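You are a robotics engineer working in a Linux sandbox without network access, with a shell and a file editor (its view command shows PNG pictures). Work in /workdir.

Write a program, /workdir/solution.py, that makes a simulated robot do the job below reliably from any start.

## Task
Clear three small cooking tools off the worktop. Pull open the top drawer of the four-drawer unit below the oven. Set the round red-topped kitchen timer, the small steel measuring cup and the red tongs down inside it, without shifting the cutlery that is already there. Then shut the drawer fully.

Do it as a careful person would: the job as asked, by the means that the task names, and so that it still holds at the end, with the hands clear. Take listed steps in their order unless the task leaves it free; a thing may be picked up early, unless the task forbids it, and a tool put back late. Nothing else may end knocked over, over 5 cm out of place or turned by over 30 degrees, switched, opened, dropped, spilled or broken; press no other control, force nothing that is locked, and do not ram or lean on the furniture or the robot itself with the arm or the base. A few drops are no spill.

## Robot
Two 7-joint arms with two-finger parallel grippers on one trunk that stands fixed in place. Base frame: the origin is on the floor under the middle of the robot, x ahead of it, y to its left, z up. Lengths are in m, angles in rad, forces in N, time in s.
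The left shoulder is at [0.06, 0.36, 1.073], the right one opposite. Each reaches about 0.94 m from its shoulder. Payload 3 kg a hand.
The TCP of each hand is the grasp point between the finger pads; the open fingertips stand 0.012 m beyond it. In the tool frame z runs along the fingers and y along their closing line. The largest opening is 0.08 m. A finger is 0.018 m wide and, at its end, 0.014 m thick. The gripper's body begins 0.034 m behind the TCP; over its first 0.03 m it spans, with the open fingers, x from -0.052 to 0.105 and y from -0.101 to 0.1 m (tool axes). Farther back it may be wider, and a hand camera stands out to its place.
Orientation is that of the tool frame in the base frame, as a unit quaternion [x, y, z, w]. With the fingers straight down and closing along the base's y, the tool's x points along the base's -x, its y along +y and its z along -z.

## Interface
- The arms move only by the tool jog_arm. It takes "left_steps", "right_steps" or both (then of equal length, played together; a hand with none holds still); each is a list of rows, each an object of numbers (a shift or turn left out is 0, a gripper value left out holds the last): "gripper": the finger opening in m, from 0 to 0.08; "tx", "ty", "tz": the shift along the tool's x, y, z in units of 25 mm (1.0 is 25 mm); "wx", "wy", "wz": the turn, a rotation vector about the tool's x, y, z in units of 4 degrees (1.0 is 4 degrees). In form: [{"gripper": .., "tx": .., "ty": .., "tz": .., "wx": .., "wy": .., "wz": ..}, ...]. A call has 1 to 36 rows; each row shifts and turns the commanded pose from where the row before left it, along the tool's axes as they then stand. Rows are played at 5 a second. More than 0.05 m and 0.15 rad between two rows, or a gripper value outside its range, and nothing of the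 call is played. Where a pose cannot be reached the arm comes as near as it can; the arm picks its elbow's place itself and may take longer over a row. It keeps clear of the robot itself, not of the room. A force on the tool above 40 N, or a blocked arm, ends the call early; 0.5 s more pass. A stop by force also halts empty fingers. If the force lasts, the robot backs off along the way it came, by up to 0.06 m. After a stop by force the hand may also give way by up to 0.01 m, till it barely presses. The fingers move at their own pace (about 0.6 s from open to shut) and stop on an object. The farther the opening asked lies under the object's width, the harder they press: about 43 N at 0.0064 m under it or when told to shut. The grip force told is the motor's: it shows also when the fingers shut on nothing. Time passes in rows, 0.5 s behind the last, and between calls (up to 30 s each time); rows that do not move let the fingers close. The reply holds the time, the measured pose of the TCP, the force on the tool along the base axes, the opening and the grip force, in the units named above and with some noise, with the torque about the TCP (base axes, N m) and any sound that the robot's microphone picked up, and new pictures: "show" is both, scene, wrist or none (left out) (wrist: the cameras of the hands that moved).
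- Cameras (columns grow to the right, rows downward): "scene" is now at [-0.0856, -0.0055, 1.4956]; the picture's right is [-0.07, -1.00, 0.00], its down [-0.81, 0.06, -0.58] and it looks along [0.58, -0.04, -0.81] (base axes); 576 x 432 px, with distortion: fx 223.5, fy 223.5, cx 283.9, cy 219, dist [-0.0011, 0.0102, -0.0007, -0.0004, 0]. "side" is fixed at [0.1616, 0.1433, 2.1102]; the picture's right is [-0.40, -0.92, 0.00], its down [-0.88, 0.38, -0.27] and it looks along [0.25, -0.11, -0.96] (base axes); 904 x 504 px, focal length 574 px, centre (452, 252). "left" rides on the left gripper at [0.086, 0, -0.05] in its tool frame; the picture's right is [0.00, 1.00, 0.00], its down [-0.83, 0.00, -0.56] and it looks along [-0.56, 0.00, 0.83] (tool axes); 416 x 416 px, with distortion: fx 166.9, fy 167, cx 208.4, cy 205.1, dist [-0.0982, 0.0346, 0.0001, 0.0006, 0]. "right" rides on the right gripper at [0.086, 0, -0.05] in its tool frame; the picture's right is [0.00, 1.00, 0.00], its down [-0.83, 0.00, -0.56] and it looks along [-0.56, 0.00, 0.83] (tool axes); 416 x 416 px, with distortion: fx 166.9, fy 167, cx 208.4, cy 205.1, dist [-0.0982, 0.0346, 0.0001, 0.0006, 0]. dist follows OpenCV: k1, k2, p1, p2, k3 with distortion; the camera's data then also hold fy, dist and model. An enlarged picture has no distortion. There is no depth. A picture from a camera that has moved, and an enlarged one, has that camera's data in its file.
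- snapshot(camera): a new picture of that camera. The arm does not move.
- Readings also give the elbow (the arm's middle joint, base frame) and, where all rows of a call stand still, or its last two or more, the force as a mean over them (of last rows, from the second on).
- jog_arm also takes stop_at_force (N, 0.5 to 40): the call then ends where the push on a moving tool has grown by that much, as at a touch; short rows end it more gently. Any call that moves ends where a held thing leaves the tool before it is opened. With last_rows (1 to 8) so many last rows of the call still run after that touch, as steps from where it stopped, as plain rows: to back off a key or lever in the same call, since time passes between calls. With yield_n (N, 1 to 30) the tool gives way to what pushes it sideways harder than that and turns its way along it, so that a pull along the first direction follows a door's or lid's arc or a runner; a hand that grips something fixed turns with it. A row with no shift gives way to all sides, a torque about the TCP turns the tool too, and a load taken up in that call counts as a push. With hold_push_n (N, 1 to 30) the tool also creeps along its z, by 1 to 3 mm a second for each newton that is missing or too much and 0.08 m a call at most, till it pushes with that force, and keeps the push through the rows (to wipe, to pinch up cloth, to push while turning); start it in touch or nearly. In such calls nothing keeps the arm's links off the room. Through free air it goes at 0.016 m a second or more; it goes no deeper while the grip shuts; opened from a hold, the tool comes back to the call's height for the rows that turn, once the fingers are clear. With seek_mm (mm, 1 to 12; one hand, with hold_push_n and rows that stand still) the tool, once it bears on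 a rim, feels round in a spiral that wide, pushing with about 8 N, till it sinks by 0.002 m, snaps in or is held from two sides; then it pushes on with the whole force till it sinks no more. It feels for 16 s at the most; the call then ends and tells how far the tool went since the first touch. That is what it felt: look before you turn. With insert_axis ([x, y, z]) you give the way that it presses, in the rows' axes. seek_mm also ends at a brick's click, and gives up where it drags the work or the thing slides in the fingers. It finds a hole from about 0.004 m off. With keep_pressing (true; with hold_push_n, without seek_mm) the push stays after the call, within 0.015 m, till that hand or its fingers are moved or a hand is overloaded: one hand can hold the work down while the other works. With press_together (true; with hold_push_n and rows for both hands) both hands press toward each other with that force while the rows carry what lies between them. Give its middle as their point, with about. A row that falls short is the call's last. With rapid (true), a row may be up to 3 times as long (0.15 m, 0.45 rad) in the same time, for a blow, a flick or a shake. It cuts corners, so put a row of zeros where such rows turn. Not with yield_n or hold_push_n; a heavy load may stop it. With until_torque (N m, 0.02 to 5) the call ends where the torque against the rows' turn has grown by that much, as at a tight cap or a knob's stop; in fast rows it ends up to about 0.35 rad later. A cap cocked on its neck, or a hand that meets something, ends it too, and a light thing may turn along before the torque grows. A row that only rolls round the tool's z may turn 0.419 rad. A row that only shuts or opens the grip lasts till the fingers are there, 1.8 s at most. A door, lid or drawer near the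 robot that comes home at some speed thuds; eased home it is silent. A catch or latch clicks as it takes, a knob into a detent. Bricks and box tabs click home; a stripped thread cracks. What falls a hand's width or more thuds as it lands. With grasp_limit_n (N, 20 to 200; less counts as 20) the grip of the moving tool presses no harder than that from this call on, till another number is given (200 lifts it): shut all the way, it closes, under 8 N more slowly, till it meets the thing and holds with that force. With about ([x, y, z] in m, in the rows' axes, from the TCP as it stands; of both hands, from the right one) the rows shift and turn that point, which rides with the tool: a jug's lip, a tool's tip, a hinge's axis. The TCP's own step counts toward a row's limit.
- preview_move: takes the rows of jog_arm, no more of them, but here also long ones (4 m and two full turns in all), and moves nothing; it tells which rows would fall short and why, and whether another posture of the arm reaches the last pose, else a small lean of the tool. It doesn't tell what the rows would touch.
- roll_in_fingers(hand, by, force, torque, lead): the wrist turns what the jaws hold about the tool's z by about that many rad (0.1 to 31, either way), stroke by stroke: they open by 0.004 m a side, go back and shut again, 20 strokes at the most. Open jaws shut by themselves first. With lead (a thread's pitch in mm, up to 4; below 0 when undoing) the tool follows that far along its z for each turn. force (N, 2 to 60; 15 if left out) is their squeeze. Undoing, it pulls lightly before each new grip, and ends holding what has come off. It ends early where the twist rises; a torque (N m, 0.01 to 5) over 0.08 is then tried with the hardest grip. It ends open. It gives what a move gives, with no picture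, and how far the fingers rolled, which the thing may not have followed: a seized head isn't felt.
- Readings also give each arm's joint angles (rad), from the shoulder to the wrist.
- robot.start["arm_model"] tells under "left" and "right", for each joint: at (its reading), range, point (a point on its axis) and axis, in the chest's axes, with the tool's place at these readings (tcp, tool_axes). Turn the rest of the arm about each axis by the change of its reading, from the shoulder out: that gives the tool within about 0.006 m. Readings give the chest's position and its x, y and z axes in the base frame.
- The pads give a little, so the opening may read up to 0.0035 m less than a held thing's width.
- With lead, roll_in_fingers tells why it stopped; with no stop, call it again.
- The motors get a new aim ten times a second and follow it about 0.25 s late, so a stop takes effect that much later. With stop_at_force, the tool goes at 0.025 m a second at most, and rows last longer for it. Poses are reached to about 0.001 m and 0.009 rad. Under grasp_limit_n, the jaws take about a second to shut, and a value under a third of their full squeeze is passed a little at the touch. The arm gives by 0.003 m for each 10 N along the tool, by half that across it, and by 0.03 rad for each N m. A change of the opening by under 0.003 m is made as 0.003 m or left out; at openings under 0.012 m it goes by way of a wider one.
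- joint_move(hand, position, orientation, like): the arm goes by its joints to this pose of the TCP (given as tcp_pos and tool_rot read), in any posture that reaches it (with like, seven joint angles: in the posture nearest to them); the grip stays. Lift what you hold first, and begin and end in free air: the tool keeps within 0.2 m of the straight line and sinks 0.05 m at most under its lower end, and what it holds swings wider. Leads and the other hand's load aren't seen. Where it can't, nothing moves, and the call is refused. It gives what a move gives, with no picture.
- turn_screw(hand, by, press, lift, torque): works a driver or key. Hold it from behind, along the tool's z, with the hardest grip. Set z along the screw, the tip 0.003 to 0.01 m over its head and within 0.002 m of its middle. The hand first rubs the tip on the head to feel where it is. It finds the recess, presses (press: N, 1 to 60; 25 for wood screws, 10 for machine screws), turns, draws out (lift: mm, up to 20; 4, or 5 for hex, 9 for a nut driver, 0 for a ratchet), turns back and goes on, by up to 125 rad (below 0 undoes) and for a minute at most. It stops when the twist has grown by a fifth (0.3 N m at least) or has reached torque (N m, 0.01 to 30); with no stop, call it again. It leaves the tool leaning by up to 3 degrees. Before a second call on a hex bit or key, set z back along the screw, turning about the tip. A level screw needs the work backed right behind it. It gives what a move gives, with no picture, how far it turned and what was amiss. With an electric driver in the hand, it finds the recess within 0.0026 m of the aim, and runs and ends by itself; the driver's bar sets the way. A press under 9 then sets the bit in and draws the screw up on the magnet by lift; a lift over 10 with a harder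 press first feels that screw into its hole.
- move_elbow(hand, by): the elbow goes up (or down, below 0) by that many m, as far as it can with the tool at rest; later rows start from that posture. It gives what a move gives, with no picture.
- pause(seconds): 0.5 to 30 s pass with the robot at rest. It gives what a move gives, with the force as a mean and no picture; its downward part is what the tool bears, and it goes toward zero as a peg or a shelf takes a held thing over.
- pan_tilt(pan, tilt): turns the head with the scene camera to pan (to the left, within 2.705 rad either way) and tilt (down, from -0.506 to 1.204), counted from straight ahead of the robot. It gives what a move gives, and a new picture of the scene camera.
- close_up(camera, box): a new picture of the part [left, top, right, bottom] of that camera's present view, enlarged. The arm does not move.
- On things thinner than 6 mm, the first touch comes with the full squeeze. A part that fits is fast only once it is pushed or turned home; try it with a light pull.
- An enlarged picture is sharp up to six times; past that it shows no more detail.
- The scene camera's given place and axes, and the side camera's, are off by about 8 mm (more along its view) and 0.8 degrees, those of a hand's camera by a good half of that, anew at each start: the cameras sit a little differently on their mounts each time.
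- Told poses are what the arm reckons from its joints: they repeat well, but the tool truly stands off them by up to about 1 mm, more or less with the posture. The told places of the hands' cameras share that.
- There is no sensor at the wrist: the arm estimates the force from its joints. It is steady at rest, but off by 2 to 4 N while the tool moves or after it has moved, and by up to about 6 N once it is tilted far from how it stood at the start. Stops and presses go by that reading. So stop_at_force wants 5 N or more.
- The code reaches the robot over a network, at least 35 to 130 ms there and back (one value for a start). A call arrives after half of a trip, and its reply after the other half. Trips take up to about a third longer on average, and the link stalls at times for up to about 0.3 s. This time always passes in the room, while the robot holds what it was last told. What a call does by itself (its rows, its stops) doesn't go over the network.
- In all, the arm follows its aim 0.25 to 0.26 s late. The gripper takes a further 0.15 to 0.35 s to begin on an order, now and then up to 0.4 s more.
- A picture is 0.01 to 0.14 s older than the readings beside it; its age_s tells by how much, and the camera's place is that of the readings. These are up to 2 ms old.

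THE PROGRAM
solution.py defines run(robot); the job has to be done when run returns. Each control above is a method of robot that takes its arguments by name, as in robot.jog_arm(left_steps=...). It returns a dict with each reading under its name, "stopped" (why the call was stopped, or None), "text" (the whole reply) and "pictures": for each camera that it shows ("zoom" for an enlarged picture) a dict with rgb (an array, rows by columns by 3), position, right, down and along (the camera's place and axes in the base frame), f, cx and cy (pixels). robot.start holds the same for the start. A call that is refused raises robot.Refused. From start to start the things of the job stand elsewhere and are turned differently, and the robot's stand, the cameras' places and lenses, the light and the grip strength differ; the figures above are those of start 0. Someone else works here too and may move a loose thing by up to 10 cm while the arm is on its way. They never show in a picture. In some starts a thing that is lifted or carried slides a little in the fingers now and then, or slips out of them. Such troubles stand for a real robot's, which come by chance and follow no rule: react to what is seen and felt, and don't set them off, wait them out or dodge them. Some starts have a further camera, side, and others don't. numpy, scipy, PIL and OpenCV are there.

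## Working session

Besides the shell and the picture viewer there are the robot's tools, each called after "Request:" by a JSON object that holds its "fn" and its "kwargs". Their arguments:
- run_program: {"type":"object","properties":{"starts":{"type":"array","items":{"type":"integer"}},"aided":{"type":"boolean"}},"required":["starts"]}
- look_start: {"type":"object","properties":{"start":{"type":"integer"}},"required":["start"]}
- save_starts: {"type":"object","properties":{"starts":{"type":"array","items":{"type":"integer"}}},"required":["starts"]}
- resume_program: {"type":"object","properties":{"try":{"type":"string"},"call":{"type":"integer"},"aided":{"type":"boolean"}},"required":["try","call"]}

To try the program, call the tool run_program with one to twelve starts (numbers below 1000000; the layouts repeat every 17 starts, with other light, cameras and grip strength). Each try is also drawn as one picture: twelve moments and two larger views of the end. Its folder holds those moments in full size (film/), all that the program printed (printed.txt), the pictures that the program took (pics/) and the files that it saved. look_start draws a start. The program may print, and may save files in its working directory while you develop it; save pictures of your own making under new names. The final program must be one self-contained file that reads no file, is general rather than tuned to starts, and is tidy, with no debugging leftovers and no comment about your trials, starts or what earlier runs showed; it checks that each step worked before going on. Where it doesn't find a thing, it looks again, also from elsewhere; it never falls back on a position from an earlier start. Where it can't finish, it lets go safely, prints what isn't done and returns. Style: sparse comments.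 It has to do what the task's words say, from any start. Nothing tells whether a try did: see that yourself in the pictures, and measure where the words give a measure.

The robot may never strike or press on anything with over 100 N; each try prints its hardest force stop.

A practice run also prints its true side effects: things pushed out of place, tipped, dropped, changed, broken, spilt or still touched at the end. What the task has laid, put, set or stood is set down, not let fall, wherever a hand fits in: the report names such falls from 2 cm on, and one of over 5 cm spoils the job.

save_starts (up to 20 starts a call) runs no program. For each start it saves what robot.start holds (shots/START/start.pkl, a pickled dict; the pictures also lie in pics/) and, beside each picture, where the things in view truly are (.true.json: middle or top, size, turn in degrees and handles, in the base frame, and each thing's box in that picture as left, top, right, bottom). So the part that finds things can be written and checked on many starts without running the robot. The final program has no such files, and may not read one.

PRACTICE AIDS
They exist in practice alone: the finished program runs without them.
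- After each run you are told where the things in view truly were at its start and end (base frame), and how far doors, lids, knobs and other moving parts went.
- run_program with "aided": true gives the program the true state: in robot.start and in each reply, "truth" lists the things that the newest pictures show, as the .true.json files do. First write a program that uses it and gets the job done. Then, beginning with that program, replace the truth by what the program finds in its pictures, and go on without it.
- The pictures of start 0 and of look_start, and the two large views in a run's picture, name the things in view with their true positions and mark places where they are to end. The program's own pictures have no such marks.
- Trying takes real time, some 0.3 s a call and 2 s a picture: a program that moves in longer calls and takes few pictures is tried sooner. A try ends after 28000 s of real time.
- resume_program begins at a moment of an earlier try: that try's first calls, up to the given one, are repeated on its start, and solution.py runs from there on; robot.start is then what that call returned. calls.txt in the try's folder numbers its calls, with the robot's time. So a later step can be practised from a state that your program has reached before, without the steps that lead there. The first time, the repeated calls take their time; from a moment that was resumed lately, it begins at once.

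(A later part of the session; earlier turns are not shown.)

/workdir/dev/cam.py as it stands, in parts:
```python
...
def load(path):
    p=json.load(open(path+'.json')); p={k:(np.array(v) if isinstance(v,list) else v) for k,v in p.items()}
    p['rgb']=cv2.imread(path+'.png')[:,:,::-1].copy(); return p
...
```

```bash
cd /workdir/dev; cat parts/1_geometry.py parts/2_vision.py
```

```text
"""Put the kitchen timer, the measuring cup and the tongs into the top drawer and shut it.

Places are given in the kitchen frame, which is found from pictures: its origin is on the floor
under the middle of the shut drawer's handle, x runs into the counter, y to the left and z up.
"""
import itertools
from dataclasses import dataclass

import cv2
import numpy as np
from scipy.spatial.transform import Rotation

# Sizes of the furniture; the drawer's x values hold for the shut drawer.
TOP, UNDER, EDGE = 0.91, 0.874, 0.004
BAR_HEIGHTS, BAR_HALF = (0.797, 0.655, 0.512, 0.410), 0.099
FACE, PANEL_BACK, PANEL_HALF, PANEL_FOOT, PANEL_TOP = 0.038, 0.058, 0.297, 0.727, 0.868
FLOOR, RIM, INNER_FRONT, INNER_BACK, INNER_HALF = 0.76, 0.837, 0.073, 0.552, 0.254
AJAR, TRAVEL = 0.18, 0.475
CUTLERY_TOP = FLOOR + 0.022


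class Trouble(Exception):
    """A step did not work."""


def pose(x=0.0, y=0.0, z=0.0, yaw=0.0, pitch=0.0, roll=0.0):
    values = np.stack(np.broadcast_arrays(x, y, z, yaw, pitch, roll), -1).astype(float)
    flat = values.reshape(-1, 6)
    out = np.tile(np.eye(4), (len(flat), 1, 1))
    out[:, :3, :3] = Rotation.from_euler("ZYX", flat[:, 3:]).as_matrix()
    out[:, :3, 3] = flat[:, :3]
    return out.reshape(values.shape[:-1] + (4, 4))


def tool(x, y, z, heading, lean=0.0, roll=0.0):
    """Fingers down, camera looking along the heading; a lean swings the fingers that way."""
    return pose(x, y, z, heading, -np.asarray(lean), roll) @ np.diag([-1.0, 1.0, -1.0, 1.0])


def shifted(poses, x=0.0, y=0.0, z=0.0):
    out = np.array(poses)
    out[..., :3, 3] += np.stack(np.broadcast_arrays(x, y, z), -1)
    return out


def backed(poses, by):
    return poses @ pose(z=-by)


def apply(poses, points):
    return points @ np.swapaxes(poses[..., :3, :3], -1, -2) + poses[..., None, :3, 3]


def heading(poses):
    return np.arctan2(-poses[..., 0, 1], poses[..., 1, 1])


def turn_between(a, b):
    return Rotation.from_matrix(a[:3, :3].T @ b[:3, :3]).as_rotvec()


def distance(a, b):
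    return np.linalg.norm(a[..., :3, 3] - b[..., :3, 3], axis=-1)


def grid(*axes):
    return np.stack(np.meshgrid(*axes, indexing="ij")).reshape(len(axes), -1)


def spread(half, step):
    count = round(half / step)
    return np.arange(-count, count + 1) * step


def between(waypoints, step, turn):
    """The poses after the first waypoint, along straight lines through the others."""
    out = []
    for a, b in zip(waypoints, waypoints[1:]):
        spin = turn_between(a, b)
        count = int(np.ceil(max(distance(a, b) / step, np.linalg.norm(spin) / turn, 1)))
        for share in np.arange(1, count + 1) / count:
            at = a + (b - a) * share
            at[:3, :3] = a[:3, :3] @ Rotation.from_rotvec(spin * share).as_matrix()
            out.append(at)
    return np.array(out)


# A solid is a row (x0, x1, y0, y1, z0, z1, r): an upright box whose outline is widened by r.
def box(x0, x1, y0, y1, z0, z1, r=0.0):
    return np.array([[x0, x1, y0, y1, z0, z1, r]])


def gap(points, solids, radii=0.0):
    """The least distance from each set of points (or balls) to the solids; below 0 inside."""
    least = np.full(points.shape[:-2], 1.0)
    x, y, z = np.moveaxis(points, -1, 0).astype(np.float32, order="C")
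    for x0, x1, y0, y1, z0, z1, r in np.asarray(solids, np.float32):
        flat = outside(np.maximum(x0 - x, x - x1), np.maximum(y0 - y, y - y1)) - r
        full = outside(flat, np.maximum(z0 - z, z - z1))
        least = np.minimum(least, (full - radii).min(-1))
    return least


def outside(a, b):
    return np.sqrt(np.maximum(a, 0) ** 2 + np.maximum(b, 0) ** 2) + np.minimum(np.maximum(a, b), 0)


WORKTOP = box(EDGE, 0.8, -0.4, 2.5, UNDER, TOP)
SURROUNDINGS = np.vstack([
    box(-2.0, 1.0, -1.0, -0.33, 0.0, 2.5),               # wall
    box(FACE, 0.8, 0.27, 2.5, 0.0, UNDER),               # cupboards
    box(-0.01, 0.8, 0.6, 2.5, 0.0, UNDER),               # their handles
    box(FACE, 0.8, -0.4, 0.3, 0.0, PANEL_FOOT),          # lower drawers
    box(-0.008, 0.8, -0.11, 0.11, 0.0, 0.663),           # their handles
    box(0.44, 0.9, -0.22, 0.3, TOP, 1.28),               # oven
    box(0.35, 0.9, 0.55, 2.5, TOP, 1.0),                 # things along the back of the worktop
    box(0.32, 0.9, 0.92, 2.5, TOP, 1.1),
])
ROBOT_TABLE = box(-0.19, 0.17, -0.49, 0.49, 0.69, 0.74)  # base frame
ROBOT_COLUMNS = np.vstack([box(0.06, 0.06, y, y, 0.74, 1.14, 0.085) for y in (-0.36, 0.36)])


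def drawer_solids(opened):
    front, back = INNER_FRONT - opened, INNER_BACK - opened
    return np.vstack([
        box(FACE - opened, PANEL_BACK - opened, -PANEL_HALF, PANEL_HALF, PANEL_FOOT, PANEL_TOP),
        box(PANEL_BACK - opened, front, -0.27, 0.27, PANEL_FOOT, RIM),
        box(front, back, INNER_HALF, 0.272, PANEL_FOOT, RIM),
        box(front, back, -0.272, -INNER_HALF, PANEL_FOOT, RIM),
        box(back, back + 0.1, -0.27, 0.27, PANEL_FOOT, RIM),
    ])


def bar_solid(opened):
    return box(-opened, -opened, -BAR_HALF, BAR_HALF, BAR_HEIGHTS[0] - 0.007, BAR_HEIGHTS[0] + 0.007, 0.007)


def box_edges(x0, x1, y0, y1, z0, z1, step=0.018):
    axes = [np.linspace(a, b, int(np.ceil((b - a) / step)) + 1) for a, b in ((x0, x1), (y0, y1), (z0, z1))]
    points = grid(*axes).T
    on_face = np.isclose(points, [x0, y0, z0]) | np.isclose(points, [x1, y1, z1])
    return points[on_face.sum(1) >= 2]


PALM = np.vstack([
    box_edges(-0.026, 0.026, -0.101, 0.101, -0.15, -0.034),
    box_edges(-0.053, 0.04, -0.055, 0.055, -0.15, -0.034),
    box_edges(0.06, 0.105, -0.022, 0.022, -0.085, -0.034),
])
FINGER = np.vstack([box_edges(-0.009, 0.009, 0.0, 0.014, -0.006, 0.012, 0.009),
                    box_edges(-0.01, 0.01, 0.003, 0.027, -0.034, -0.02)])


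def finger_points(width):
    one = FINGER + np.multiply.outer(np.asarray(width), [[0.0, 0.5, 0.0]])
    return np.concatenate([one, one * [1, -1, 1]], -2)


def hand_gap(poses, width, solids):
    return np.minimum(gap(apply(poses, PALM), solids), gap(apply(poses, finger_points(width)), solids))


class Picture:
    """A camera's picture. mount corrects the camera's told pose, in the camera's own axes;
    with the gripper's opening given, what its palm and fingers hide counts as unseen."""

    def __init__(self, data, rig, mount=np.eye(4), opening=None):
        self.rig, self.mount, self.opening = rig, mount, opening
        self.rgb = np.asarray(data["rgb"], np.float32)
        self.told = pose(*data["position"])
        self.told[:3, :3] = np.array([data["right"], data["down"], data["along"]]).T
        self.focal = np.array([data["f"], data.get("fy", data["f"])])
        self.centre = np.array([data["cx"], data["cy"]])
        self.dist = data.get("dist", np.zeros(5))

    @property
    def place(self):
        return self.rig.base @ self.told @ self.mount

    def project(self, points):
        """Pixel places of points; nan where they can't be seen."""
        local = apply(np.linalg.inv(self.place), points)
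        x, y = (local[..., i] / np.maximum(local[..., 2], 1e-3) for i in (0, 1))
        k1, k2, p1, p2, k3 = self.dist
        r2 = x * x + y * y
        gain = 1 + r2 * (k1 + r2 * (k2 + r2 * k3))
        bent = np.stack([x * gain + 2 * p1 * x * y + p2 * (r2 + 2 * x * x),
                         y * gain + 2 * p2 * x * y + p1 * (r2 + 2 * y * y)], -1)
        unseen = (local[..., 2] < 0.02) | (r2 > 9)
        if self.opening is not None:
            unseen |= (y > 0.78) | ((y > 0.25) & (np.abs(x) > 5 * self.opening - 0.08))
        return np.where(unseen[..., None], np.nan, bent * self.focal + self.centre)

    def sample(self, image, points):
        """The image's values at a 2-d array of points in space; nan where unseen."""
        pixels = np.clip(np.nan_to_num(self.project(points), nan=-9), -9, 9999).astype(np.float32)
        return cv2.remap(image, pixels[..., 0], pixels[..., 1], cv2.INTER_LINEAR,
                         borderMode=cv2.BORDER_CONSTANT, borderValue=(np.nan,) * 3)

    def warmth(self):
        """High on wood and low on steel and stone; a colour cast only adds a constant."""
        soft = cv2.GaussianBlur(self.rgb, (0, 0), 0.7) + 8
        return np.log(soft[..., 0] / soft[..., 2])

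    def brightness(self):
        return np.log(cv2.GaussianBlur(self.rgb.mean(2), (0, 0), 0.7) + 8)


def contrast(picture, image, pairs, poses, cap):
    """For each pose of a model, how much higher the image is at the first point of its pairs."""
    scores = []
    for some in np.array_split(poses, len(poses) // 1000 + 1):
        values = picture.sample(image, apply(some, pairs.reshape(-1, 3)))
        scores.append(np.nan_to_num(np.tanh((values[:, 0::2] - values[:, 1::2]) / cap)).mean(1))
    return np.concatenate(scores)


def edge_pairs(ys, offsets):
    """Points on the wood just under the worktop's front edge, and on that edge."""
    return np.array([[[EDGE - d, y, UNDER - d], [EDGE + d, y, UNDER + d]] for y in ys for d in offsets])


def bar_pairs():
    """Points on the wood round the four handles, and on the handles."""
    pairs = []
    for z in BAR_HEIGHTS:
        for y, side in itertools.product(np.linspace(-0.09, 0.09, 9), (-1, 1)):
            pairs.append([[side * 0.01, y, z + side * 0.01], [0, y, z]])
        for d, side in itertools.product((0.004, 0.008, 0.014, 0.022), (-1, 1)):
            pairs.append([[0, side * (BAR_HALF + d), z], [0, side * (BAR_HALF - d), z]])
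    return np.array(pairs)


def nudges(x, y, degrees, count):
    x, y, turn = grid(*(np.linspace(-half, half, count) for half in (x, y, np.radians(degrees))))
    return pose(x, y, 0, turn)


def find_counter(picture):
    """Poses on the likeliest lines for the worktop's front edge, with x into the counter."""
    turns, ranges = grid(np.radians(spread(100, 2)), np.arange(0.25, 1.05, 0.01))
    poses = pose(yaw=turns) @ pose(x=ranges)
    scores = contrast(picture, picture.warmth(), edge_pairs(spread(1.2, 0.04), (0.008, 0.02)), poses, 0.3)
    lines = []
    for _ in range(3):
        best = scores.argmax()
        lines.append(poses[best])
        scores[np.hypot(ranges - ranges[best], 0.5 * (turns - turns[best])) < 0.12] = -1
    return lines


def find_unit(picture, guesses):
    """The drawer unit's pose among or near the guesses, and how well its four handles show."""
    image, best = picture.warmth(), None
    for _ in range(2):
        poses = guesses if best is None else best @ nudges(0.012, 0.018, 1.5, 13)
        bars = contrast(picture, image, bar_pairs(), poses, 0.2)
        scores = bars + 0.3 * contrast(picture, image, edge_pairs(spread(0.3, 0.02), (0.006, 0.012)), poses, 0.3)
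        best = poses[scores.argmax()]
    return best, bars[scores.argmax()]


def refine_unit(pictures, pairs, x, y, degrees):
    """The correction to the kitchen frame that fits the pairs best, and the contrast reached."""
    best = np.eye(4)
    for scale in (1.0, 0.25, 0.06):
        poses = best @ np.unique(nudges(x * scale, y * scale, degrees * scale, 15), axis=0)
        scores = np.mean([contrast(p, p.warmth(), pairs, poses, 0.3) for p in pictures], 0)
        best = poses[scores.argmax()]
    return best, scores.max()


CAMERA = pose(0.086, 0.0, -0.05, np.pi / 2, 0.0, np.radians(-34.2))  # a hand's camera in the tool frame
PAD_OUTLINE = np.array([[0.009, 0.041, 0.012], [0.009, 0.0495, 0.012], [0.009, 0.0495, -0.0025],
                        [-0.009, 0.0495, -0.0025], [-0.009, 0.041, -0.0025]])


def find_mount(pictures):
    """How a hand's camera sits off its told place, from where the open pads show."""
    pairs = []
    for side in (-1, 1):
        corners = apply(np.linalg.inv(CAMERA), PAD_OUTLINE * [1, side, 1])
        for a, b in zip(corners, corners[1:]):
            out = side * np.cross(b, a) / np.linalg.norm(np.cross(a, b))
            for point, d in itertools.product(np.linspace(a, b, 8)[1:-1], (0.0005, 0.001)):
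                pairs.append([point + d * out, point - d * out])
    best = np.eye(4)
    for half, step, rolls in ((0.012, 0.001, [0]), (0.0015, 0.00025, np.radians(spread(0.8, 0.2)))):
        mounts = best @ pose(*grid(spread(half, step), spread(half, step), spread(2 * half, 2 * step), rolls))
        scores = np.mean([contrast(p, p.brightness(), np.array(pairs), p.place @ np.linalg.inv(mounts), 0.5)
                          for p in pictures], 0)
        best = mounts[scores.argmax()]
    return best, scores.max()
```

```bash
cd /workdir/dev; cat parts/3_arm.py parts/6_job.py
```

```text
class Rig:
    """The robot with its newest readings and the kitchen frame's pose in the base frame."""

    def __init__(self, robot):
        self.robot = robot
        self.state = dict(robot.start)
        self.frame = np.eye(4)

    @property
    def base(self):
        return np.linalg.inv(self.frame)

    def call(self, name, **arguments):
        try:
            reply = getattr(self.robot, name)(**arguments)
        except self.robot.Refused as refusal:
            raise Trouble(f"{name} was refused: {refusal}") from refusal
        self.state.update(reply)
        return reply

    def zoom(self, camera, whole, points):
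        """An enlarged picture that just holds the points; whole is the camera's full view."""
        pixels = whole.project(points)
        height, width = whole.rgb.shape[:2]
        pixels = pixels[np.isfinite(pixels).all(1)]
        if not len(pixels):
            return whole
        low = np.clip(pixels.min(0), 0, [width - 70, height - 70])
        high = np.clip(pixels.max(0), low + 70, [width, height])
        reply = self.call("close_up", camera=camera, box=[int(v) for v in (*low, *high)])
        return Picture(reply["pictures"]["zoom"], self, whole.mount, whole.opening)


class Arm:
    REST = np.array([0.0, -0.65, 0.0, 2.15, 0.0, 1.64, 0.0])
    REACH = 0.719  # shoulder to wrist

    def __init__(self, rig, side):
        self.rig, self.side = rig, side
        self.mount = np.eye(4)
        start = rig.robot.start
        model = start["arm_model"][side]
        chest = np.array(start["chest axes"], float).T
        self.zero = np.array(model["at"])
        self.low, self.high = np.array(model["range"]).T
        self.points = np.array(model["point"]) @ chest.T + start["chest position"]
        axes = np.array(model["axis"]) @ chest.T
        self.axes = axes / np.linalg.norm(axes, axis=1, keepdims=True)
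        self.tip = pose(*(chest @ model["tcp"] + start["chest position"]))
        self.tip[:3, :3] = Rotation.from_matrix(chest @ np.array(model["tool_axes"]).T).as_matrix()

    def reading(self, name):
        return np.array(self.rig.state[f"{self.side}_{name}"])

    @property
    def joints(self):
        return self.reading("joint angles")

    @property
    def width(self):
        return float(self.reading("gripper_width"))

    @property
    def at(self):
        told = pose(*self.reading("tcp_pos"))
        told[:3, :3] = Rotation.from_quat(self.reading("tool_rot")).as_matrix()
        return self.rig.base @ told

    @property
    def shoulder(self):
        return apply(self.rig.base, self.points[1:2])[0]

    def forward(self, joints):
        """Tool poses, and a point on and the direction of each joint's axis."""
        total = np.tile(self.rig.base, joints.shape[:-1] + (1, 1))
        points, axes = [], []
        for i, (point, axis) in enumerate(zip(self.points, self.axes)):
            points.append(total[..., :3, :3] @ point + total[..., :3, 3])
            axes.append(total[..., :3, :3] @ axis)
            angle = (joints[..., i] - self.zero[i])[..., None, None]
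            cross = np.cross(np.eye(3), axis)
            total[..., :3, :3] = total[..., :3, :3] @ (
                np.eye(3) + np.sin(angle) * cross + (1 - np.cos(angle)) * (cross @ cross))
            total[..., :3, 3] = points[-1] - total[..., :3, :3] @ point
        return total @ self.tip, np.stack(points, -2), np.stack(axes, -2)

    def solve(self, poses, joints, rounds=12, upright=0.0):
        """Joint angles for many poses from nearby ones, and whether each pose is met."""
        joints = np.array(joints, float)
        for _ in range(rounds):
            now, points, axes = self.forward(joints)
            spin = Rotation.from_matrix(poses[..., :3, :3] @ np.swapaxes(now[:, :3, :3], 1, 2)).as_rotvec()
            error = np.hstack([poses[..., :3, 3] - now[:, :3, 3], 0.25 * spin])
            rates = np.concatenate([np.cross(axes, now[:, None, :3, 3] - points), 0.25 * axes], 2)
            inverse = rates @ np.linalg.inv(np.swapaxes(rates, 1, 2) @ rates + 1e-4 * np.eye(6))
            drift = -0.05 * ((2 * joints - self.low - self.high) / (self.high - self.low)) ** 9
            drift[:, 2] -= upright * joints[:, 2]
            rest = error - np.einsum("nj,njk->nk", drift, rates)
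            change = drift + np.einsum("njk,nk->nj", inverse, rest)
            change *= np.minimum(1, 0.35 / (np.abs(change).max(1, keepdims=True) + 1e-9))
            joints = np.clip(joints + change, self.low + 0.03, self.high - 0.03)
        return joints, np.linalg.norm(error, axis=1) < 0.001

    def slack(self, joints):
        """How far the postures are from a joint limit and from the stretched arm, in rad."""
        limits = np.minimum(joints - self.low, self.high - joints).min(-1)
        return np.minimum(limits, joints[..., 3] - 0.4)

    def postures(self, poses, wrists=(0.0,)):
        """The elbow-up posture with the most slack for each pose; the slack is -1 without one."""
        towards = apply(self.rig.frame, poses[:, :3, 3]) - self.points[0]
        best, most = np.tile(self.REST, (len(poses), 1)), np.full(len(poses), -1.0)
        for wrist, roll in itertools.product(wrists, (-2.2, 0.6)):
            seeds = np.tile([0.0, 0.4, 0.0, 1.8, wrist, 1.2, roll], (len(poses), 1))
            seeds[:, 0] = np.arctan2(towards[:, 1], towards[:, 0]) * np.sign(self.axes[0, 2])
            joints, _ = self.solve(poses, seeds, 22, upright=0.15)
            joints, met = self.solve(poses, joints, 8)
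            slack = np.where(met & (np.abs(joints[:, 2]) < 1.2), self.slack(joints), -1.0)
            best[slack > most] = joints[slack > most]
            most = np.maximum(most, slack)
        return best, most

    def spare_reach(self, poses):
        """What is left of the arm's length with the tool at these poses."""
        offset = poses[..., :3, 3] - 0.207 * poses[..., :3, 2] - self.shoulder
        along = (offset * poses[..., :3, 2]).sum(-1)
        across = np.sqrt(np.maximum((offset ** 2).sum(-1) - along ** 2, 0))
        return self.REACH - np.hypot(along, across - 0.088)

    def link_gap(self, joints, solids):
        """The least distance from the links above the hand to the solids and to the robot's table."""
        now, points, axes = self.forward(joints)
        shoulder, bend, elbow, wrist = (points[..., i, :] for i in (1, 2, 3, 4))
        balls = [(shoulder + share * (bend - shoulder), 0.075) for share in (0.3, 0.55, 0.8, 1.0)]
        balls += [(elbow + share * (wrist - elbow), 0.09 - 0.03 * share) for share in (0.2, 0.4, 0.6, 0.8, 1.0)]
        for sign in (-1, 1):
            balls.append((elbow + sign * 0.055 * axes[..., 3, :], 0.075))
            balls += [(wrist + share * (elbow - wrist) + sign * 0.075 * axes[..., 5, :], 0.055) for share in (0, 0.25)]
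        balls += [(now[..., :3, 3] - back * now[..., :3, 2], 0.055) for back in (0.16, 0.2, 0.24)]
        centres, radii = np.stack([c for c, _ in balls], -2), np.array([r for _, r in balls])
        return np.minimum(gap(centres, solids, radii), gap(apply(self.rig.frame, centres), ROBOT_TABLE, radii))

    def free(self, joints, solids, width=0.08):
        """The least distance from the whole arm to the solids and to the robot's own stand."""
        poses = self.forward(joints)[0]
        own = hand_gap(self.rig.frame @ poses, width, np.vstack([ROBOT_TABLE, ROBOT_COLUMNS])) - 0.02
        return np.minimum(np.minimum(hand_gap(poses, width, solids), own), self.link_gap(joints, solids))

    def follow(self, joints, paths):
        """The postures along many paths of poses at once, and each path's least slack."""
        out, slack = [], self.slack(joints)
        for poses in np.swapaxes(paths, 0, 1):
            joints, met = self.solve(poses, joints, 7)
            slack = np.minimum(slack, np.where(met, self.slack(joints), -1.0))
            out.append(joints)
        return np.stack(out, 1), slack

    def rows(self, poses):
        out = []
        for a, b in zip([self.at, *poses], poses):
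            shift = a[:3, :3].T @ (b[:3, 3] - a[:3, 3]) / 0.025
            spin = np.degrees(turn_between(a, b)) / 4
            out.append(dict(zip(("tx", "ty", "tz", "wx", "wy", "wz"), map(float, (*shift, *spin)))))
        return out

    def jog(self, *waypoints, step=0.025, turn=0.1, **options):
        """Go along straight lines; True if a stop ended the move early."""
        poses = between([self.at, *waypoints], step, turn)
        for first in range(0, len(poses), 36):
            rows = self.rows(poses[first:first + 36])
            if self.rig.call("jog_arm", **{f"{self.side}_steps": rows}, **options)["stopped"]:
                return True
        return False

    def move(self, *waypoints, **options):
        """Go along straight lines through free air and make sure of arriving."""
        for path in (waypoints, waypoints[-1:]):
            if self.jog(*path, **options):
                raise Trouble(f"the {self.side} hand was stopped: {self.rig.state['stopped']}")
            miss = max(distance(self.at, path[-1]), 0.1 * np.linalg.norm(turn_between(self.at, path[-1])))
            if not 0.002 < miss < 0.02:
                break
        if miss > 0.005:
            raise Trouble(f"the {self.side} hand fell short by {miss:.3f} m")

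    def can_go(self, *waypoints):
        reply = self.rig.call("preview_move", **{f"{self.side}_steps": self.rows(between([self.at, *waypoints], 0.06, 0.35))})
        print("PREVIEW", {k: v for k, v in reply.items() if k != "pictures"})
        return True

    def grip(self, width):
        self.rig.call("jog_arm", **{f"{self.side}_steps": [{"gripper": float(width)}]})
        return self.width

    def swing(self, goal):
        """Go straight in joint space, in pieces short enough to leave the robot no detours."""
        start = self.joints
        count = int(np.ceil(np.abs(goal - start).max() / 0.9)) if np.abs(goal - start).max() > 0.02 else 0
        for joints in np.linspace(start, goal, count + 1)[1:]:
            target = self.rig.frame @ self.forward(joints)[0]
            reply = self.rig.call("joint_move", hand=self.side, position=target[:3, 3].tolist(), like=joints.tolist(),
                                  orientation=Rotation.from_matrix(target[:3, :3]).as_quat().tolist())
            if reply["stopped"]:
                raise Trouble(f"the {self.side} arm was stopped: {reply['stopped']}")

    def route(self, start, goal, solids):
        """Postures to pass on a clear way from start to goal, or None."""
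        needed = min(0.04, self.free(np.array([start, goal]), solids).min() - 0.004)
        random = np.random.default_rng(0)
        blends = random.dirichlet([1.0, 1.0, 0.6], 120) @ [start, goal, self.REST]
        vias = np.clip(blends + random.normal(0, 0.2, blends.shape), self.low + 0.1, self.high - 0.1)
        vias = vias[np.argsort(np.linalg.norm(vias - start, axis=1) + np.linalg.norm(vias - goal, axis=1))]
        for way in [[goal]] + [[via, goal] for via in vias]:
            passed = np.vstack([np.linspace(a, b, 25) for a, b in zip([start, *way], way)])
            if self.free(passed, solids).min() >= needed:
                return way
        return None

    def travel(self, goal, solids):
        way = self.route(self.joints, goal, solids)
        if way is None:
            raise Trouble(f"no clear way for the {self.side} arm")
        for joints in way:
            self.swing(joints)

    def snapshot(self):
        data = self.rig.call("snapshot", camera=self.side)["pictures"][self.side]
        return Picture(data, self.rig, self.mount, self.width)

    def picture(self, points):
        return self.rig.zoom(self.side, self.snapshot(), points)


class Job:
    def __init__(self, robot):
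        self.rig = Rig(robot)
        self.arms = [Arm(self.rig, "left"), Arm(self.rig, "right")]
        self.opened = 0.0

    def solids(self, opened=None):
        opened = self.opened if opened is None else opened
        return np.vstack([WORKTOP, SURROUNDINGS, drawer_solids(opened), bar_solid(opened)])

    # Looking

    def fold_arms(self):
        for arm in self.arms:
            arm.grip(0.08)
            arm.move(shifted(arm.at, z=max(0.0, 1.25 - arm.at[2, 3])))
            arm.swing(arm.REST)

    def park(self, arm):
        arm.travel(arm.REST, self.solids())

    def use(self, arm, joints):
        """Bring one arm to a posture, with the other out of its way."""
        for other in self.arms:
            if other is not arm:
                self.park(other)
        arm.travel(joints, self.solids())

    def head_picture(self, pan, tilt):
        return Picture(self.rig.call("pan_tilt", pan=float(pan), tilt=float(tilt))["pictures"]["scene"], self.rig)

    def find_kitchen(self):
        x, y, turn = grid(spread(0.03, 0.005), spread(1.0, 0.01), np.radians(spread(2, 1)))
        for pan in (0.1, 0.7, -0.6):
            whole = self.head_picture(pan, 0.75)
            unit, _ = max((find_unit(whole, line @ pose(yaw=turn) @ pose(x, y)) for line in find_counter(whole)),
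                          key=lambda found: found[1])
            close = self.rig.zoom("scene", whole, apply(unit, box_edges(0, 0, -0.35, 0.35, 0.35, 0.95)))
            unit, score = find_unit(close, unit @ nudges(0.02, 0.03, 2, 11))
            print("unit", score)
            if score > 0.4:
                self.rig.frame = unit
                return
        raise Trouble("the drawer unit was not found")

    def view(self, target, eye):
        """Bring a hand's camera as near the eye point as reach allows, facing the target."""
        options = []
        for arm in self.arms:
            turn, lean, back = grid(np.radians(spread(180, 20)), np.radians([-10, 0, 15, 30]), np.arange(0, 0.3, 0.04))
            towards = (arm.shoulder - eye) * [1, 1, 0]
            poses = tool(0, 0, 0, turn, lean)
            eyes = eye + np.outer(back, towards / np.linalg.norm(towards))
            poses[:, :3, 3] = eyes - poses[:, :3, :3] @ CAMERA[:3, 3]
            sight = (target - eyes) / np.linalg.norm(target - eyes, axis=1, keepdims=True)
            off = np.arccos(np.clip((sight * (poses[:, :3, :3] @ [-0.29, 0, 0.957])).sum(1), -1, 1))
            keep = (off < 0.45) & (arm.spare_reach(poses) > 0.01)
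            if not keep.any():
                continue
            joints, slack = arm.postures(poses[keep])
            cost = 2 * off[keep] ** 2 + 6 * back[keep] + 0.08 * np.abs(joints - arm.joints).max(1)
            good = (slack > 0.15) & (arm.free(joints, self.solids()) > 0.04)
            options += [(c + 0.3 * (arm.side == "right"), arm, q) for c, q in zip(cost[good], joints[good])]
        if not options:
            raise Trouble("no hand can get a view of that place")
        _, arm, joints = min(options, key=lambda option: option[0])
        self.use(arm, joints)
        return arm

    def calibrate(self, arm):
        shots = [self.rig.robot.start["pictures"][arm.side],
                 self.rig.call("snapshot", camera=arm.side)["pictures"][arm.side]]
        mount, score = find_mount([Picture(s, self.rig) for s in shots])
        print("mount", arm.side, mount[:3, 3] * 1000, score)
        if score > 0.55:
            arm.mount = mount

    def measure_edge(self):
        pictures = []
        for y in (0.6, 0.2):
            arm = self.view(np.array([EDGE, y, UNDER]), np.array([-0.12, y, 1.17]))
            pictures.append(arm.picture(box_edges(-0.1, 0.1, y - 0.2, y + 0.2, UNDER, UNDER)))
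        fix, score = refine_unit(pictures, edge_pairs(np.arange(0, 0.8, 0.01), (0.001, 0.002, 0.004)), 0.045, 0, 3)
        print("edge", score)
        self.rig.frame = self.rig.frame @ fix

    # The drawer

    def slides(self, grips, start, end, back, wrists):
        """Ways for an arm to take the drawer by one of the grips and slide it, best first."""
        stages = [(start, b) for b in np.linspace(back, 0, 4)] + [(d, 0.0) for d in np.linspace(start, end, 7)[1:]]
        stages += [(end, b) for b in np.linspace(0, back, 4)[1:]]
        options = []
        for arm in self.arms:
            paths = np.stack([backed(shifted(grips, x=-d), b) for d, b in stages], 1)
            room = np.min([np.minimum(gap(apply(paths[:, i], PALM), self.solids(d)), 0.02) for i, (d, _) in enumerate(stages)], 0)
            keep = np.flatnonzero((room > 0.006) & (arm.spare_reach(paths).min(1) > 0.003))
            if not len(keep):
                continue
            joints, slack = arm.postures(paths[keep, 0], wrists)
            along, later = arm.follow(joints, paths[keep, 1:])
            links = np.min([arm.link_gap(along[:, i], self.solids(d)) for i, (d, _) in enumerate(stages[1:])], 0)
            own = hand_gap(self.rig.frame @ paths[keep], 0.05, np.vstack([ROBOT_TABLE, ROBOT_COLUMNS])).min(1)
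            shares = np.array([np.minimum(slack, later) / 0.45, room[keep] / 0.016, links / 0.07, (own - 0.02) / 0.07])
            merit = np.minimum(shares.min(0), 1) + 0.1 * np.minimum(shares, 1).mean(0) - 0.3 * np.abs(grips[keep, 1, 3])
            options += [(merit[i], arm, joints[i], grips[keep[i]], shares[:, i]) for i in np.flatnonzero(shares.min(0) > 0.15)]
        return sorted(options, key=lambda option: -option[0])

    def bar_slides(self, start, end):
        y, tilt, turn, lean = grid([-0.03, 0, 0.03], np.radians([-68, -74, -80]), [-np.pi / 2, np.pi / 2],
                                   np.radians([-45, -35, -25, -15, -5, 5]))
        grips = pose(0.001, y, BAR_HEIGHTS[0], 0, tilt) @ tool(0, 0, 0, turn, lean)
        return self.slides(grips, start, end, 0.07, (-2.0, 0.0, 2.0))

    def panel_slides(self, start, end):
        y, turn, lean = grid(spread(0.24, 0.04), [-np.pi / 2, np.pi / 2], np.radians([-12, 0]))
        return self.slides(tool((FACE + PANEL_BACK) / 2, y, PANEL_TOP - 0.011, turn, lean), start, end, 0.06, (0.0,))

    def widest(self):
        """How far the drawer can come out before it meets the robot's stand."""
        front = np.vstack([box_edges(*drawer_solids(0)[0, :6], 0.01), box_edges(-0.007, 0.007, -0.1, 0.1, 0.79, 0.805)])
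        steps = np.arange(0, TRAVEL - 0.006, 0.004)
        room = gap(apply(self.rig.frame @ pose(x=-steps), front), np.vstack([ROBOT_TABLE, ROBOT_COLUMNS]))
        return steps[np.minimum.accumulate(room) > 0.009][-1]
```

View /workdir/start0/pics/000_side.png

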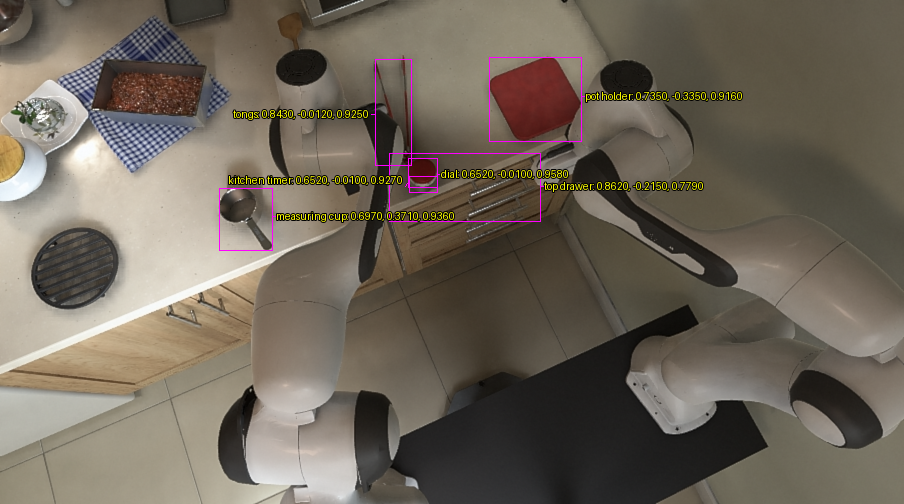

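```bash
cd /workdir/dev; cat kit.py t4.py t7.py mont.py; ls ../runs/003_start0/pics ../runs/005_start0/pics; python3 - <<'E'
import json
print(json.dumps(json.load(open('/workdir/shots/0/pics/000_side.true.json')))[:3000] if __import__('os').path.exists('/workdir/shots/0/pics/000_side.true.json') else __import__('os').listdir('/workdir/shots/0/pics'))
E
```

```text
import json,glob,pickle,sys,numpy as np
def truth(s):
    T={}
    for f in glob.glob(f'/workdir/shots/{s}/pics/*.true.json'):
        for t in json.load(open(f))['things']:
            T[t['name']]=t
    return T
def frame(T):
    d=T['top drawer']; a=-np.array(d['axis'][:2]); a/=np.linalg.norm(a)
    return np.array(d['handles'][0][:2]),np.array([a,[-a[1],a[0]]])
if __name__=='__main__':
  for s in range(34):
    T=truth(s); o,R=frame(T); ya=np.degrees(np.arctan2(R[0,1],R[0,0]))
    st=pickle.load(open(f'shots/{s}/start.pkl','rb'))
    out=f'{s:2d} yaw {ya:3.0f} base {np.round(R@-o,2)} '
    for n in ['kitchen timer','measuring cup','tongs']:
        t=T[n]; out+=f" {n[-5:]} {np.round(R@(t['centre'][:2]-o),2)} {(t['yaw']-ya+180)%360-180:4.0f}"
    print(out, 'side' in st['pictures'], st['pictures']['scene']['f'], st['pictures']['left']['f'],st['pictures']['scene']['rgb'].shape,st['pictures']['left']['rgb'].shape)
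    for n in T:
        if n not in ['kitchen timer','measuring cup','tongs','dial','top drawer'] and s<17: print('         ',n,np.round(R@(T[n]['centre'][:2]-o),3))
from sol import *; import kit,pickle,time
class FakeRobot:
    class Refused(Exception): pass
    def __init__(s,n): s.start=pickle.load(open(f'/workdir/shots/{n}/start.pkl','rb'))
def true_frame(n):
    o,R=kit.frame(kit.truth(n%17)); return pose(o[0],o[1],0,np.arctan2(R[0,1],R[0,0]))
def err(F,n):
    E=np.linalg.inv(true_frame(n))@F; return np.round([E[0,3]*1000,E[1,3]*1000,np.degrees(heading(E))],1)
if __name__=='__main__':
  for n in range(34):
    rig=Rig(FakeRobot(n)); p=Picture(rig.state['pictures']['scene'],rig); t=time.time()
    e,s=find_counter(p); u,s2=find_unit(p,e)
    print(n,err(e,n),round(s,2),err(u,n),round(s2,2),round(time.time()-t,1))
  a=Arm(rig,'left'); print(a.forward(a.REST)[0].round(3), len(PALM), len(FINGER))
from t4 import *
np.set_printoptions(precision=2,suppress=True,linewidth=200)
for n in range(17):
    j=Job(FakeRobot(n)); j.rig.frame=true_frame(n); t=time.time(); w=j.widest()
    o=j.bar_slides(0,AJAR); p=j.panel_slides(AJAR,w)
    print(n,'w %.3f'%w,len(o),len(p),'%.1fs'%(time.time()-t))
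    for m,arm,q,g,sh in (o[0],p[0]): print('    ',arm.side,'%.2f'%m,q,'y %.2f'%g[1,3],'z',g[:3,2],sh, 'route',len(arm.route(arm.REST,q,j.solids()) or []))
j=Job(FakeRobot(0)); j.rig.frame=true_frame(0); a=j.arms[1]; q=np.array([0.456,0.599,0.689,2.789,-1.552,1.684,1.689])
print(a.link_gap(q,WORKTOP),hand_gap(j.rig.frame@a.forward(q)[0],0.05,ROBOT_TABLE),hand_gap(j.rig.frame@a.forward(q)[0],0.05,ROBOT_COLUMNS))
import sys,cv2,numpy as np
def mont(files,out,cols,scale=1.0,labels=None):
    ims=[cv2.imread(f) if isinstance(f,str) else f for f in files]
    ims=[cv2.resize(i,None,fx=scale,fy=scale,interpolation=cv2.INTER_AREA if scale<1 else cv2.INTER_CUBIC) for i in ims]
    h=max(i.shape[0] for i in ims); w=max(i.shape[1] for i in ims)
    rows=(len(ims)+cols-1)//cols
    M=np.zeros((rows*h,cols*w,3),np.uint8)
    for k,i in enumerate(ims):
        y,x=k//cols*h,k%cols*w
        M[y:y+i.shape[0],x:x+i.shape[1]]=i
        l=labels[k] if labels else (files[k][-28:] if isinstance(files[k],str) else str(k))
        cv2.putText(M,l,(x+4,y+14),cv2.FONT_HERSHEY_SIMPLEX,0.45,(0,255,255),1)
    cv2.imwrite(out,M)
if __name__=='__main__':
    mont(sys.argv[4:],sys.argv[1],int(sys.argv[2]),float(sys.argv[3]))
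../runs/003_start0/pics:
000_left.json
000_left.png
000_right.json
000_right.png
000_scene.json
000_scene.png
000_side.json
000_side.png
001_zoom.json
001_zoom.png
003_right.json
003_right.png
004_right.json
004_right.png
006_right.json
006_right.png
006_scene.json
006_scene.png
007_right.json
007_right.png
008_scene.json
008_scene.png
009_scene.json
009_scene.png
010_scene.json
010_scene.png
012_zoom.json
012_zoom.png
013_left.json
013_left.png
015_zoom.json
015_zoom.png
016_side.json
016_side.png

../runs/005_start0/pics:
017_left.json
017_left.png
025_scene.json
025_scene.png
026_zoom.json
026_zoom.png
027_left.json
027_left.png
028_zoom.json
028_zoom.png
029_left.json
029_left.png
031_zoom.json
031_zoom.png
032_left.json
032_left.png
033_zoom.json
033_zoom.png
034_left.json
034_left.png
036_zoom.json
036_zoom.png
037_left.json
037_left.png
038_zoom.json
038_zoom.png
039_left.json
039_left.png
040_zoom.json
040_zoom.png
{"time_s": 0.0, "things": [{"name": "top drawer", "centre": [0.862, -0.215, 0.779], "handles": [[0.617, -0.215, 0.797]], "moves": "slides", "axis": [-1.0, 0.0, 0.0], "now": 0.0, "shut_open": [0.0, 0.475], "box": [389, 153, 540, 221]}, {"name": "kitchen timer", "centre": [0.652, -0.01, 0.927], "size": [0.062, 0.062, 0.034], "yaw": 155.0, "tilt": 0, "foot_top_z": [0.91, 0.944], "box": [409, 176, 437, 192]}, {"name": "measuring cup", "centre": [0.697, 0.371, 0.936], "size": [0.165, 0.078, 0.052], "yaw": -166.0, "tilt": 0, "foot_top_z": [0.91, 0.962], "handles": [[0.65, 0.36, 0.96]], "box": [219, 188, 272, 250]}, {"name": "tongs", "centre": [0.843, -0.012, 0.925], "size": [0.269, 0.045, 0.03], "yaw": -14.0, "tilt": 0, "foot_top_z": [0.91, 0.94], "handles": [[0.808, -0.018, 0.925]], "box": [375, 59, 411, 165]}, {"name": "dial", "centre": [0.652, -0.01, 0.958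], "moves": "turns", "axis": [0.0, 0.0, -1.0], "pivot": [0.652, -0.01, 0.949], "now": 0.0, "shut_open": [0.0, 355.0], "box": [408, 158, 437, 187]}, {"name": "pot holder", "centre": [0.735, -0.335, 0.916], "corners": [[0.817, -0.418, 0.918], [0.817, -0.253, 0.919], [0.652, -0.253, 0.914], [0.652, -0.418, 0.918]], "top_z": 0.922, "box": [489, 57, 581, 141]}]}
```

```bash
cd /workdir; python3 dev/mont.py dev/m1.png 3 0.8 runs/005_start0/pics/0{26_zoom,27_left,28_zoom,31_zoom,33_zoom,36_zoom}.png; python3 dev/kit.py | head -60
```

```text
 0 yaw  -0 base [-0.62  0.22]  timer [0.04 0.2 ]  155 g cup [0.08 0.59] -166 tongs [0.23 0.2 ]  -14 True 223.5 166.9 (432, 576, 3) (416, 416, 3)
          pot holder [ 0.118 -0.12 ]
 1 yaw  45 base [-0.57  0.66]  timer [0.1  0.54]   29 g cup [0.17 0.75]   38 tongs [0.1  0.25] -160 True 271.2 166.9 (432, 576, 3) (416, 416, 3)
 2 yaw  45 base [-0.47  0.66]  timer [0.23 0.54]   51 g cup [0.08 0.39]  158 tongs [0.1  0.24]  167 True 237.6 166.9 (432, 576, 3) (416, 416, 3)
          wooden spatula [0.424 0.354]
 3 yaw  -0 base [-0.62  0.22]  timer [0.2  0.36]   93 g cup [0.17 0.5 ] -147 tongs [0.19 0.2 ]   -9 True 278.4 166.9 (432, 576, 3) (416, 416, 3)
          pot holder [ 0.118 -0.12 ]
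 4 yaw  45 base [-0.62  0.46]  timer [0.06 0.51]   66 g cup [0.23 0.61]  121 tongs [0.13 0.36]   31 True 242.0 166.9 (432, 576, 3) (416, 416, 3)
 5 yaw  45 base [-0.62  0.51]  timer [0.11 0.3 ]  -30 g cup [0.18 0.6 ] -138 tongs [0.23 0.32]  -90 True 284.4 166.9 (432, 576, 3) (416, 416, 3)
 6 yaw  45 base [-0.52  0.31]  timer [0.15 0.32]  -93 g cup [0.14 0.63]  -58 tongs [0.23 0.32]  -90 True 223.7 166.9 (432, 576, 3) (416, 416, 3)
          pot holder [ 0.119 -0.12 ]
 7 yaw  45 base [-0.57  0.56]  timer [0.14 0.36] -150 g cup [0.11 0.65]    0 tongs [0.16 0.23]  -16 True 220.7 166.9 (432, 576, 3) (416, 416, 3)
 8 yaw  45 base [-0.62  0.42]  timer [0.25 0.24]  -83 g cup [0.18 0.69]  169 tongs [0.18 0.46]    6 True 280.4 166.9 (432, 576, 3) (416, 416, 3)
          pot holder [ 0.117 -0.12 ]
 9 yaw  45 base [-0.57  0.66]  timer [0.08 0.28]   37 g cup [0.07 0.5 ] -115 tongs [0.21 0.28]  -84 True 297.8 166.9 (432, 576, 3) (416, 416, 3)
10 yaw  45 base [-0.47  0.46]  timer [0.2  0.35]   98 g cup [0.22 0.5 ]   78 tongs [0.21 0.23]    8 True 240.6 166.9 (432, 576, 3) (416, 416, 3)
          pot holder [ 0.117 -0.12 ]
          wooden spatula [0.423 0.355]
          oven door [0.491 0.093]
11 yaw  45 base [-0.57  0.51]  timer [0.11 0.26] -142 g cup [0.11 0.43]   95 tongs [0.22 0.31]   88 True 271.1 166.9 (432, 576, 3) (416, 416, 3)
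12 yaw  45 base [-0.62  0.47]  timer [0.05 0.38]  -39 g cup [0.16 0.67]  160 tongs [0.23 0.26]    0 True 221.0 166.9 (432, 576, 3) (416, 416, 3)
13 yaw  -0 base [-0.77  0.26]  timer [0.19 0.42] -165 g cup [0.17 0.7 ]  -82 tongs [0.12 0.22]   10 True 222.7 166.9 (432, 576, 3) (416, 416, 3)
14 yaw  -0 base [-0.62  0.22]  timer [0.2  0.43]  -74 g cup [0.16 0.58]   19 tongs [0.2  0.22]  171 True 259.5 166.9 (432, 576, 3) (416, 416, 3)
          pot holder [ 0.118 -0.12 ]
15 yaw  45 base [-0.57  0.66]  timer [0.07 0.44]   48 g cup [0.13 0.72]   73 tongs [0.21 0.4 ]  -98 True 231.2 166.9 (432, 576, 3) (416, 416, 3)
16 yaw  45 base [-0.62  0.51]  timer [0.13 0.53]  -95 g cup [0.22 0.64]  -86 tongs [0.13 0.22]   92 True 221.6 166.9 (432, 576, 3) (416, 416, 3)
17 yaw  -0 base [-0.62  0.22]  timer [0.04 0.2 ]  155 g cup [0.08 0.59] -166 tongs [0.23 0.2 ]  -14 True 287.6 166.9 (432, 576, 3) (416, 416, 3)
18 yaw  45 base [-0.57  0.66]  timer [0.1  0.54]   29 g cup [0.17 0.75]   38 tongs [0.1  0.25] -160 True 258.6 166.9 (432, 576, 3) (416, 416, 3)
19 yaw  45 base [-0.47  0.67]  timer [0.23 0.54]   51 g cup [0.08 0.39]  158 tongs [0.1  0.25]  167 True 280.8 166.9 (432, 576, 3) (416, 416, 3)
20 yaw  -0 base [-0.62  0.22]  timer [0.2  0.36]   93 g cup [0.17 0.5 ] -147 tongs [0.19 0.2 ]   -9 True 233.5 166.9 (432, 576, 3) (416, 416, 3)
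21 yaw  45 base [-0.62  0.47]  timer [0.06 0.51]   66 g cup [0.23 0.61]  121 tongs [0.13 0.36]   31 True 226.5 166.9 (432, 576, 3) (416, 416, 3)
22 yaw  45 base [-0.62  0.51]  timer [0.11 0.3 ]  -30 g cup [0.18 0.6 ] -138 tongs [0.23 0.32]  -90 True 271.0 166.9 (432, 576, 3) (416, 416, 3)
23 yaw  45 base [-0.52  0.31]  timer [0.15 0.32]  -93 g cup [0.14 0.63]  -58 tongs [0.23 0.32]  -90 True 279.3 166.9 (432, 576, 3) (416, 416, 3)
24 yaw  45 base [-0.57  0.56]  timer [0.14 0.36] -150 g cup [0.11 0.65]    0 tongs [0.16 0.23]  -16 True 219.7 166.9 (432, 576, 3) (416, 416, 3)
25 yaw  45 base [-0.62  0.42]  timer [0.25 0.24]  -83 g cup [0.18 0.69]  169 tongs [0.18 0.46]    6 True 266.9 166.9 (432, 576, 3) (416, 416, 3)
26 yaw  45 base [-0.57  0.66]  timer [0.08 0.28]   37 g cup [0.07 0.5 ] -115 tongs [0.21 0.28]  -84 True 270.3 166.9 (432, 576, 3) (416, 416, 3)
27 yaw  45 base [-0.47  0.47]  timer [0.2  0.35]   98 g cup [0.22 0.5 ]   78 tongs [0.21 0.23]    8 True 226.0 166.9 (432, 576, 3) (416, 416, 3)
28 yaw  45 base [-0.57  0.51]  timer [0.11 0.26] -142 g cup [0.11 0.43]   95 tongs [0.22 0.31]   88 True 293.9 166.9 (432, 576, 3) (416, 416, 3)
29 yaw  45 base [-0.62  0.47]  timer [0.05 0.38]  -39 g cup [0.16 0.67]  160 tongs [0.23 0.26]    0 True 219.8 166.9 (432, 576, 3) (416, 416, 3)
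30 yaw  -0 base [-0.77  0.26]  timer [0.19 0.42] -165 g cup [0.17 0.7 ]  -82 tongs [0.12 0.22]   10 True 259.6 166.9 (432, 576, 3) (416, 416, 3)
31 yaw  -0 base [-0.62  0.22]  timer [0.2  0.43]  -74 g cup [0.16 0.58]   19 tongs [0.2  0.22]  171 True 227.6 166.9 (432, 576, 3) (416, 416, 3)
32 yaw  45 base [-0.57  0.66]  timer [0.07 0.44]   48 g cup [0.13 0.72]   73 tongs [0.21 0.4 ]  -98 True 243.7 166.9 (432, 576, 3) (416, 416, 3)
33 yaw  45 base [-0.62  0.51]  timer [0.13 0.53]  -95 g cup [0.22 0.64]  -86 tongs [0.13 0.22]   92 True 234.2 166.9 (432, 576, 3) (416, 416, 3)
```

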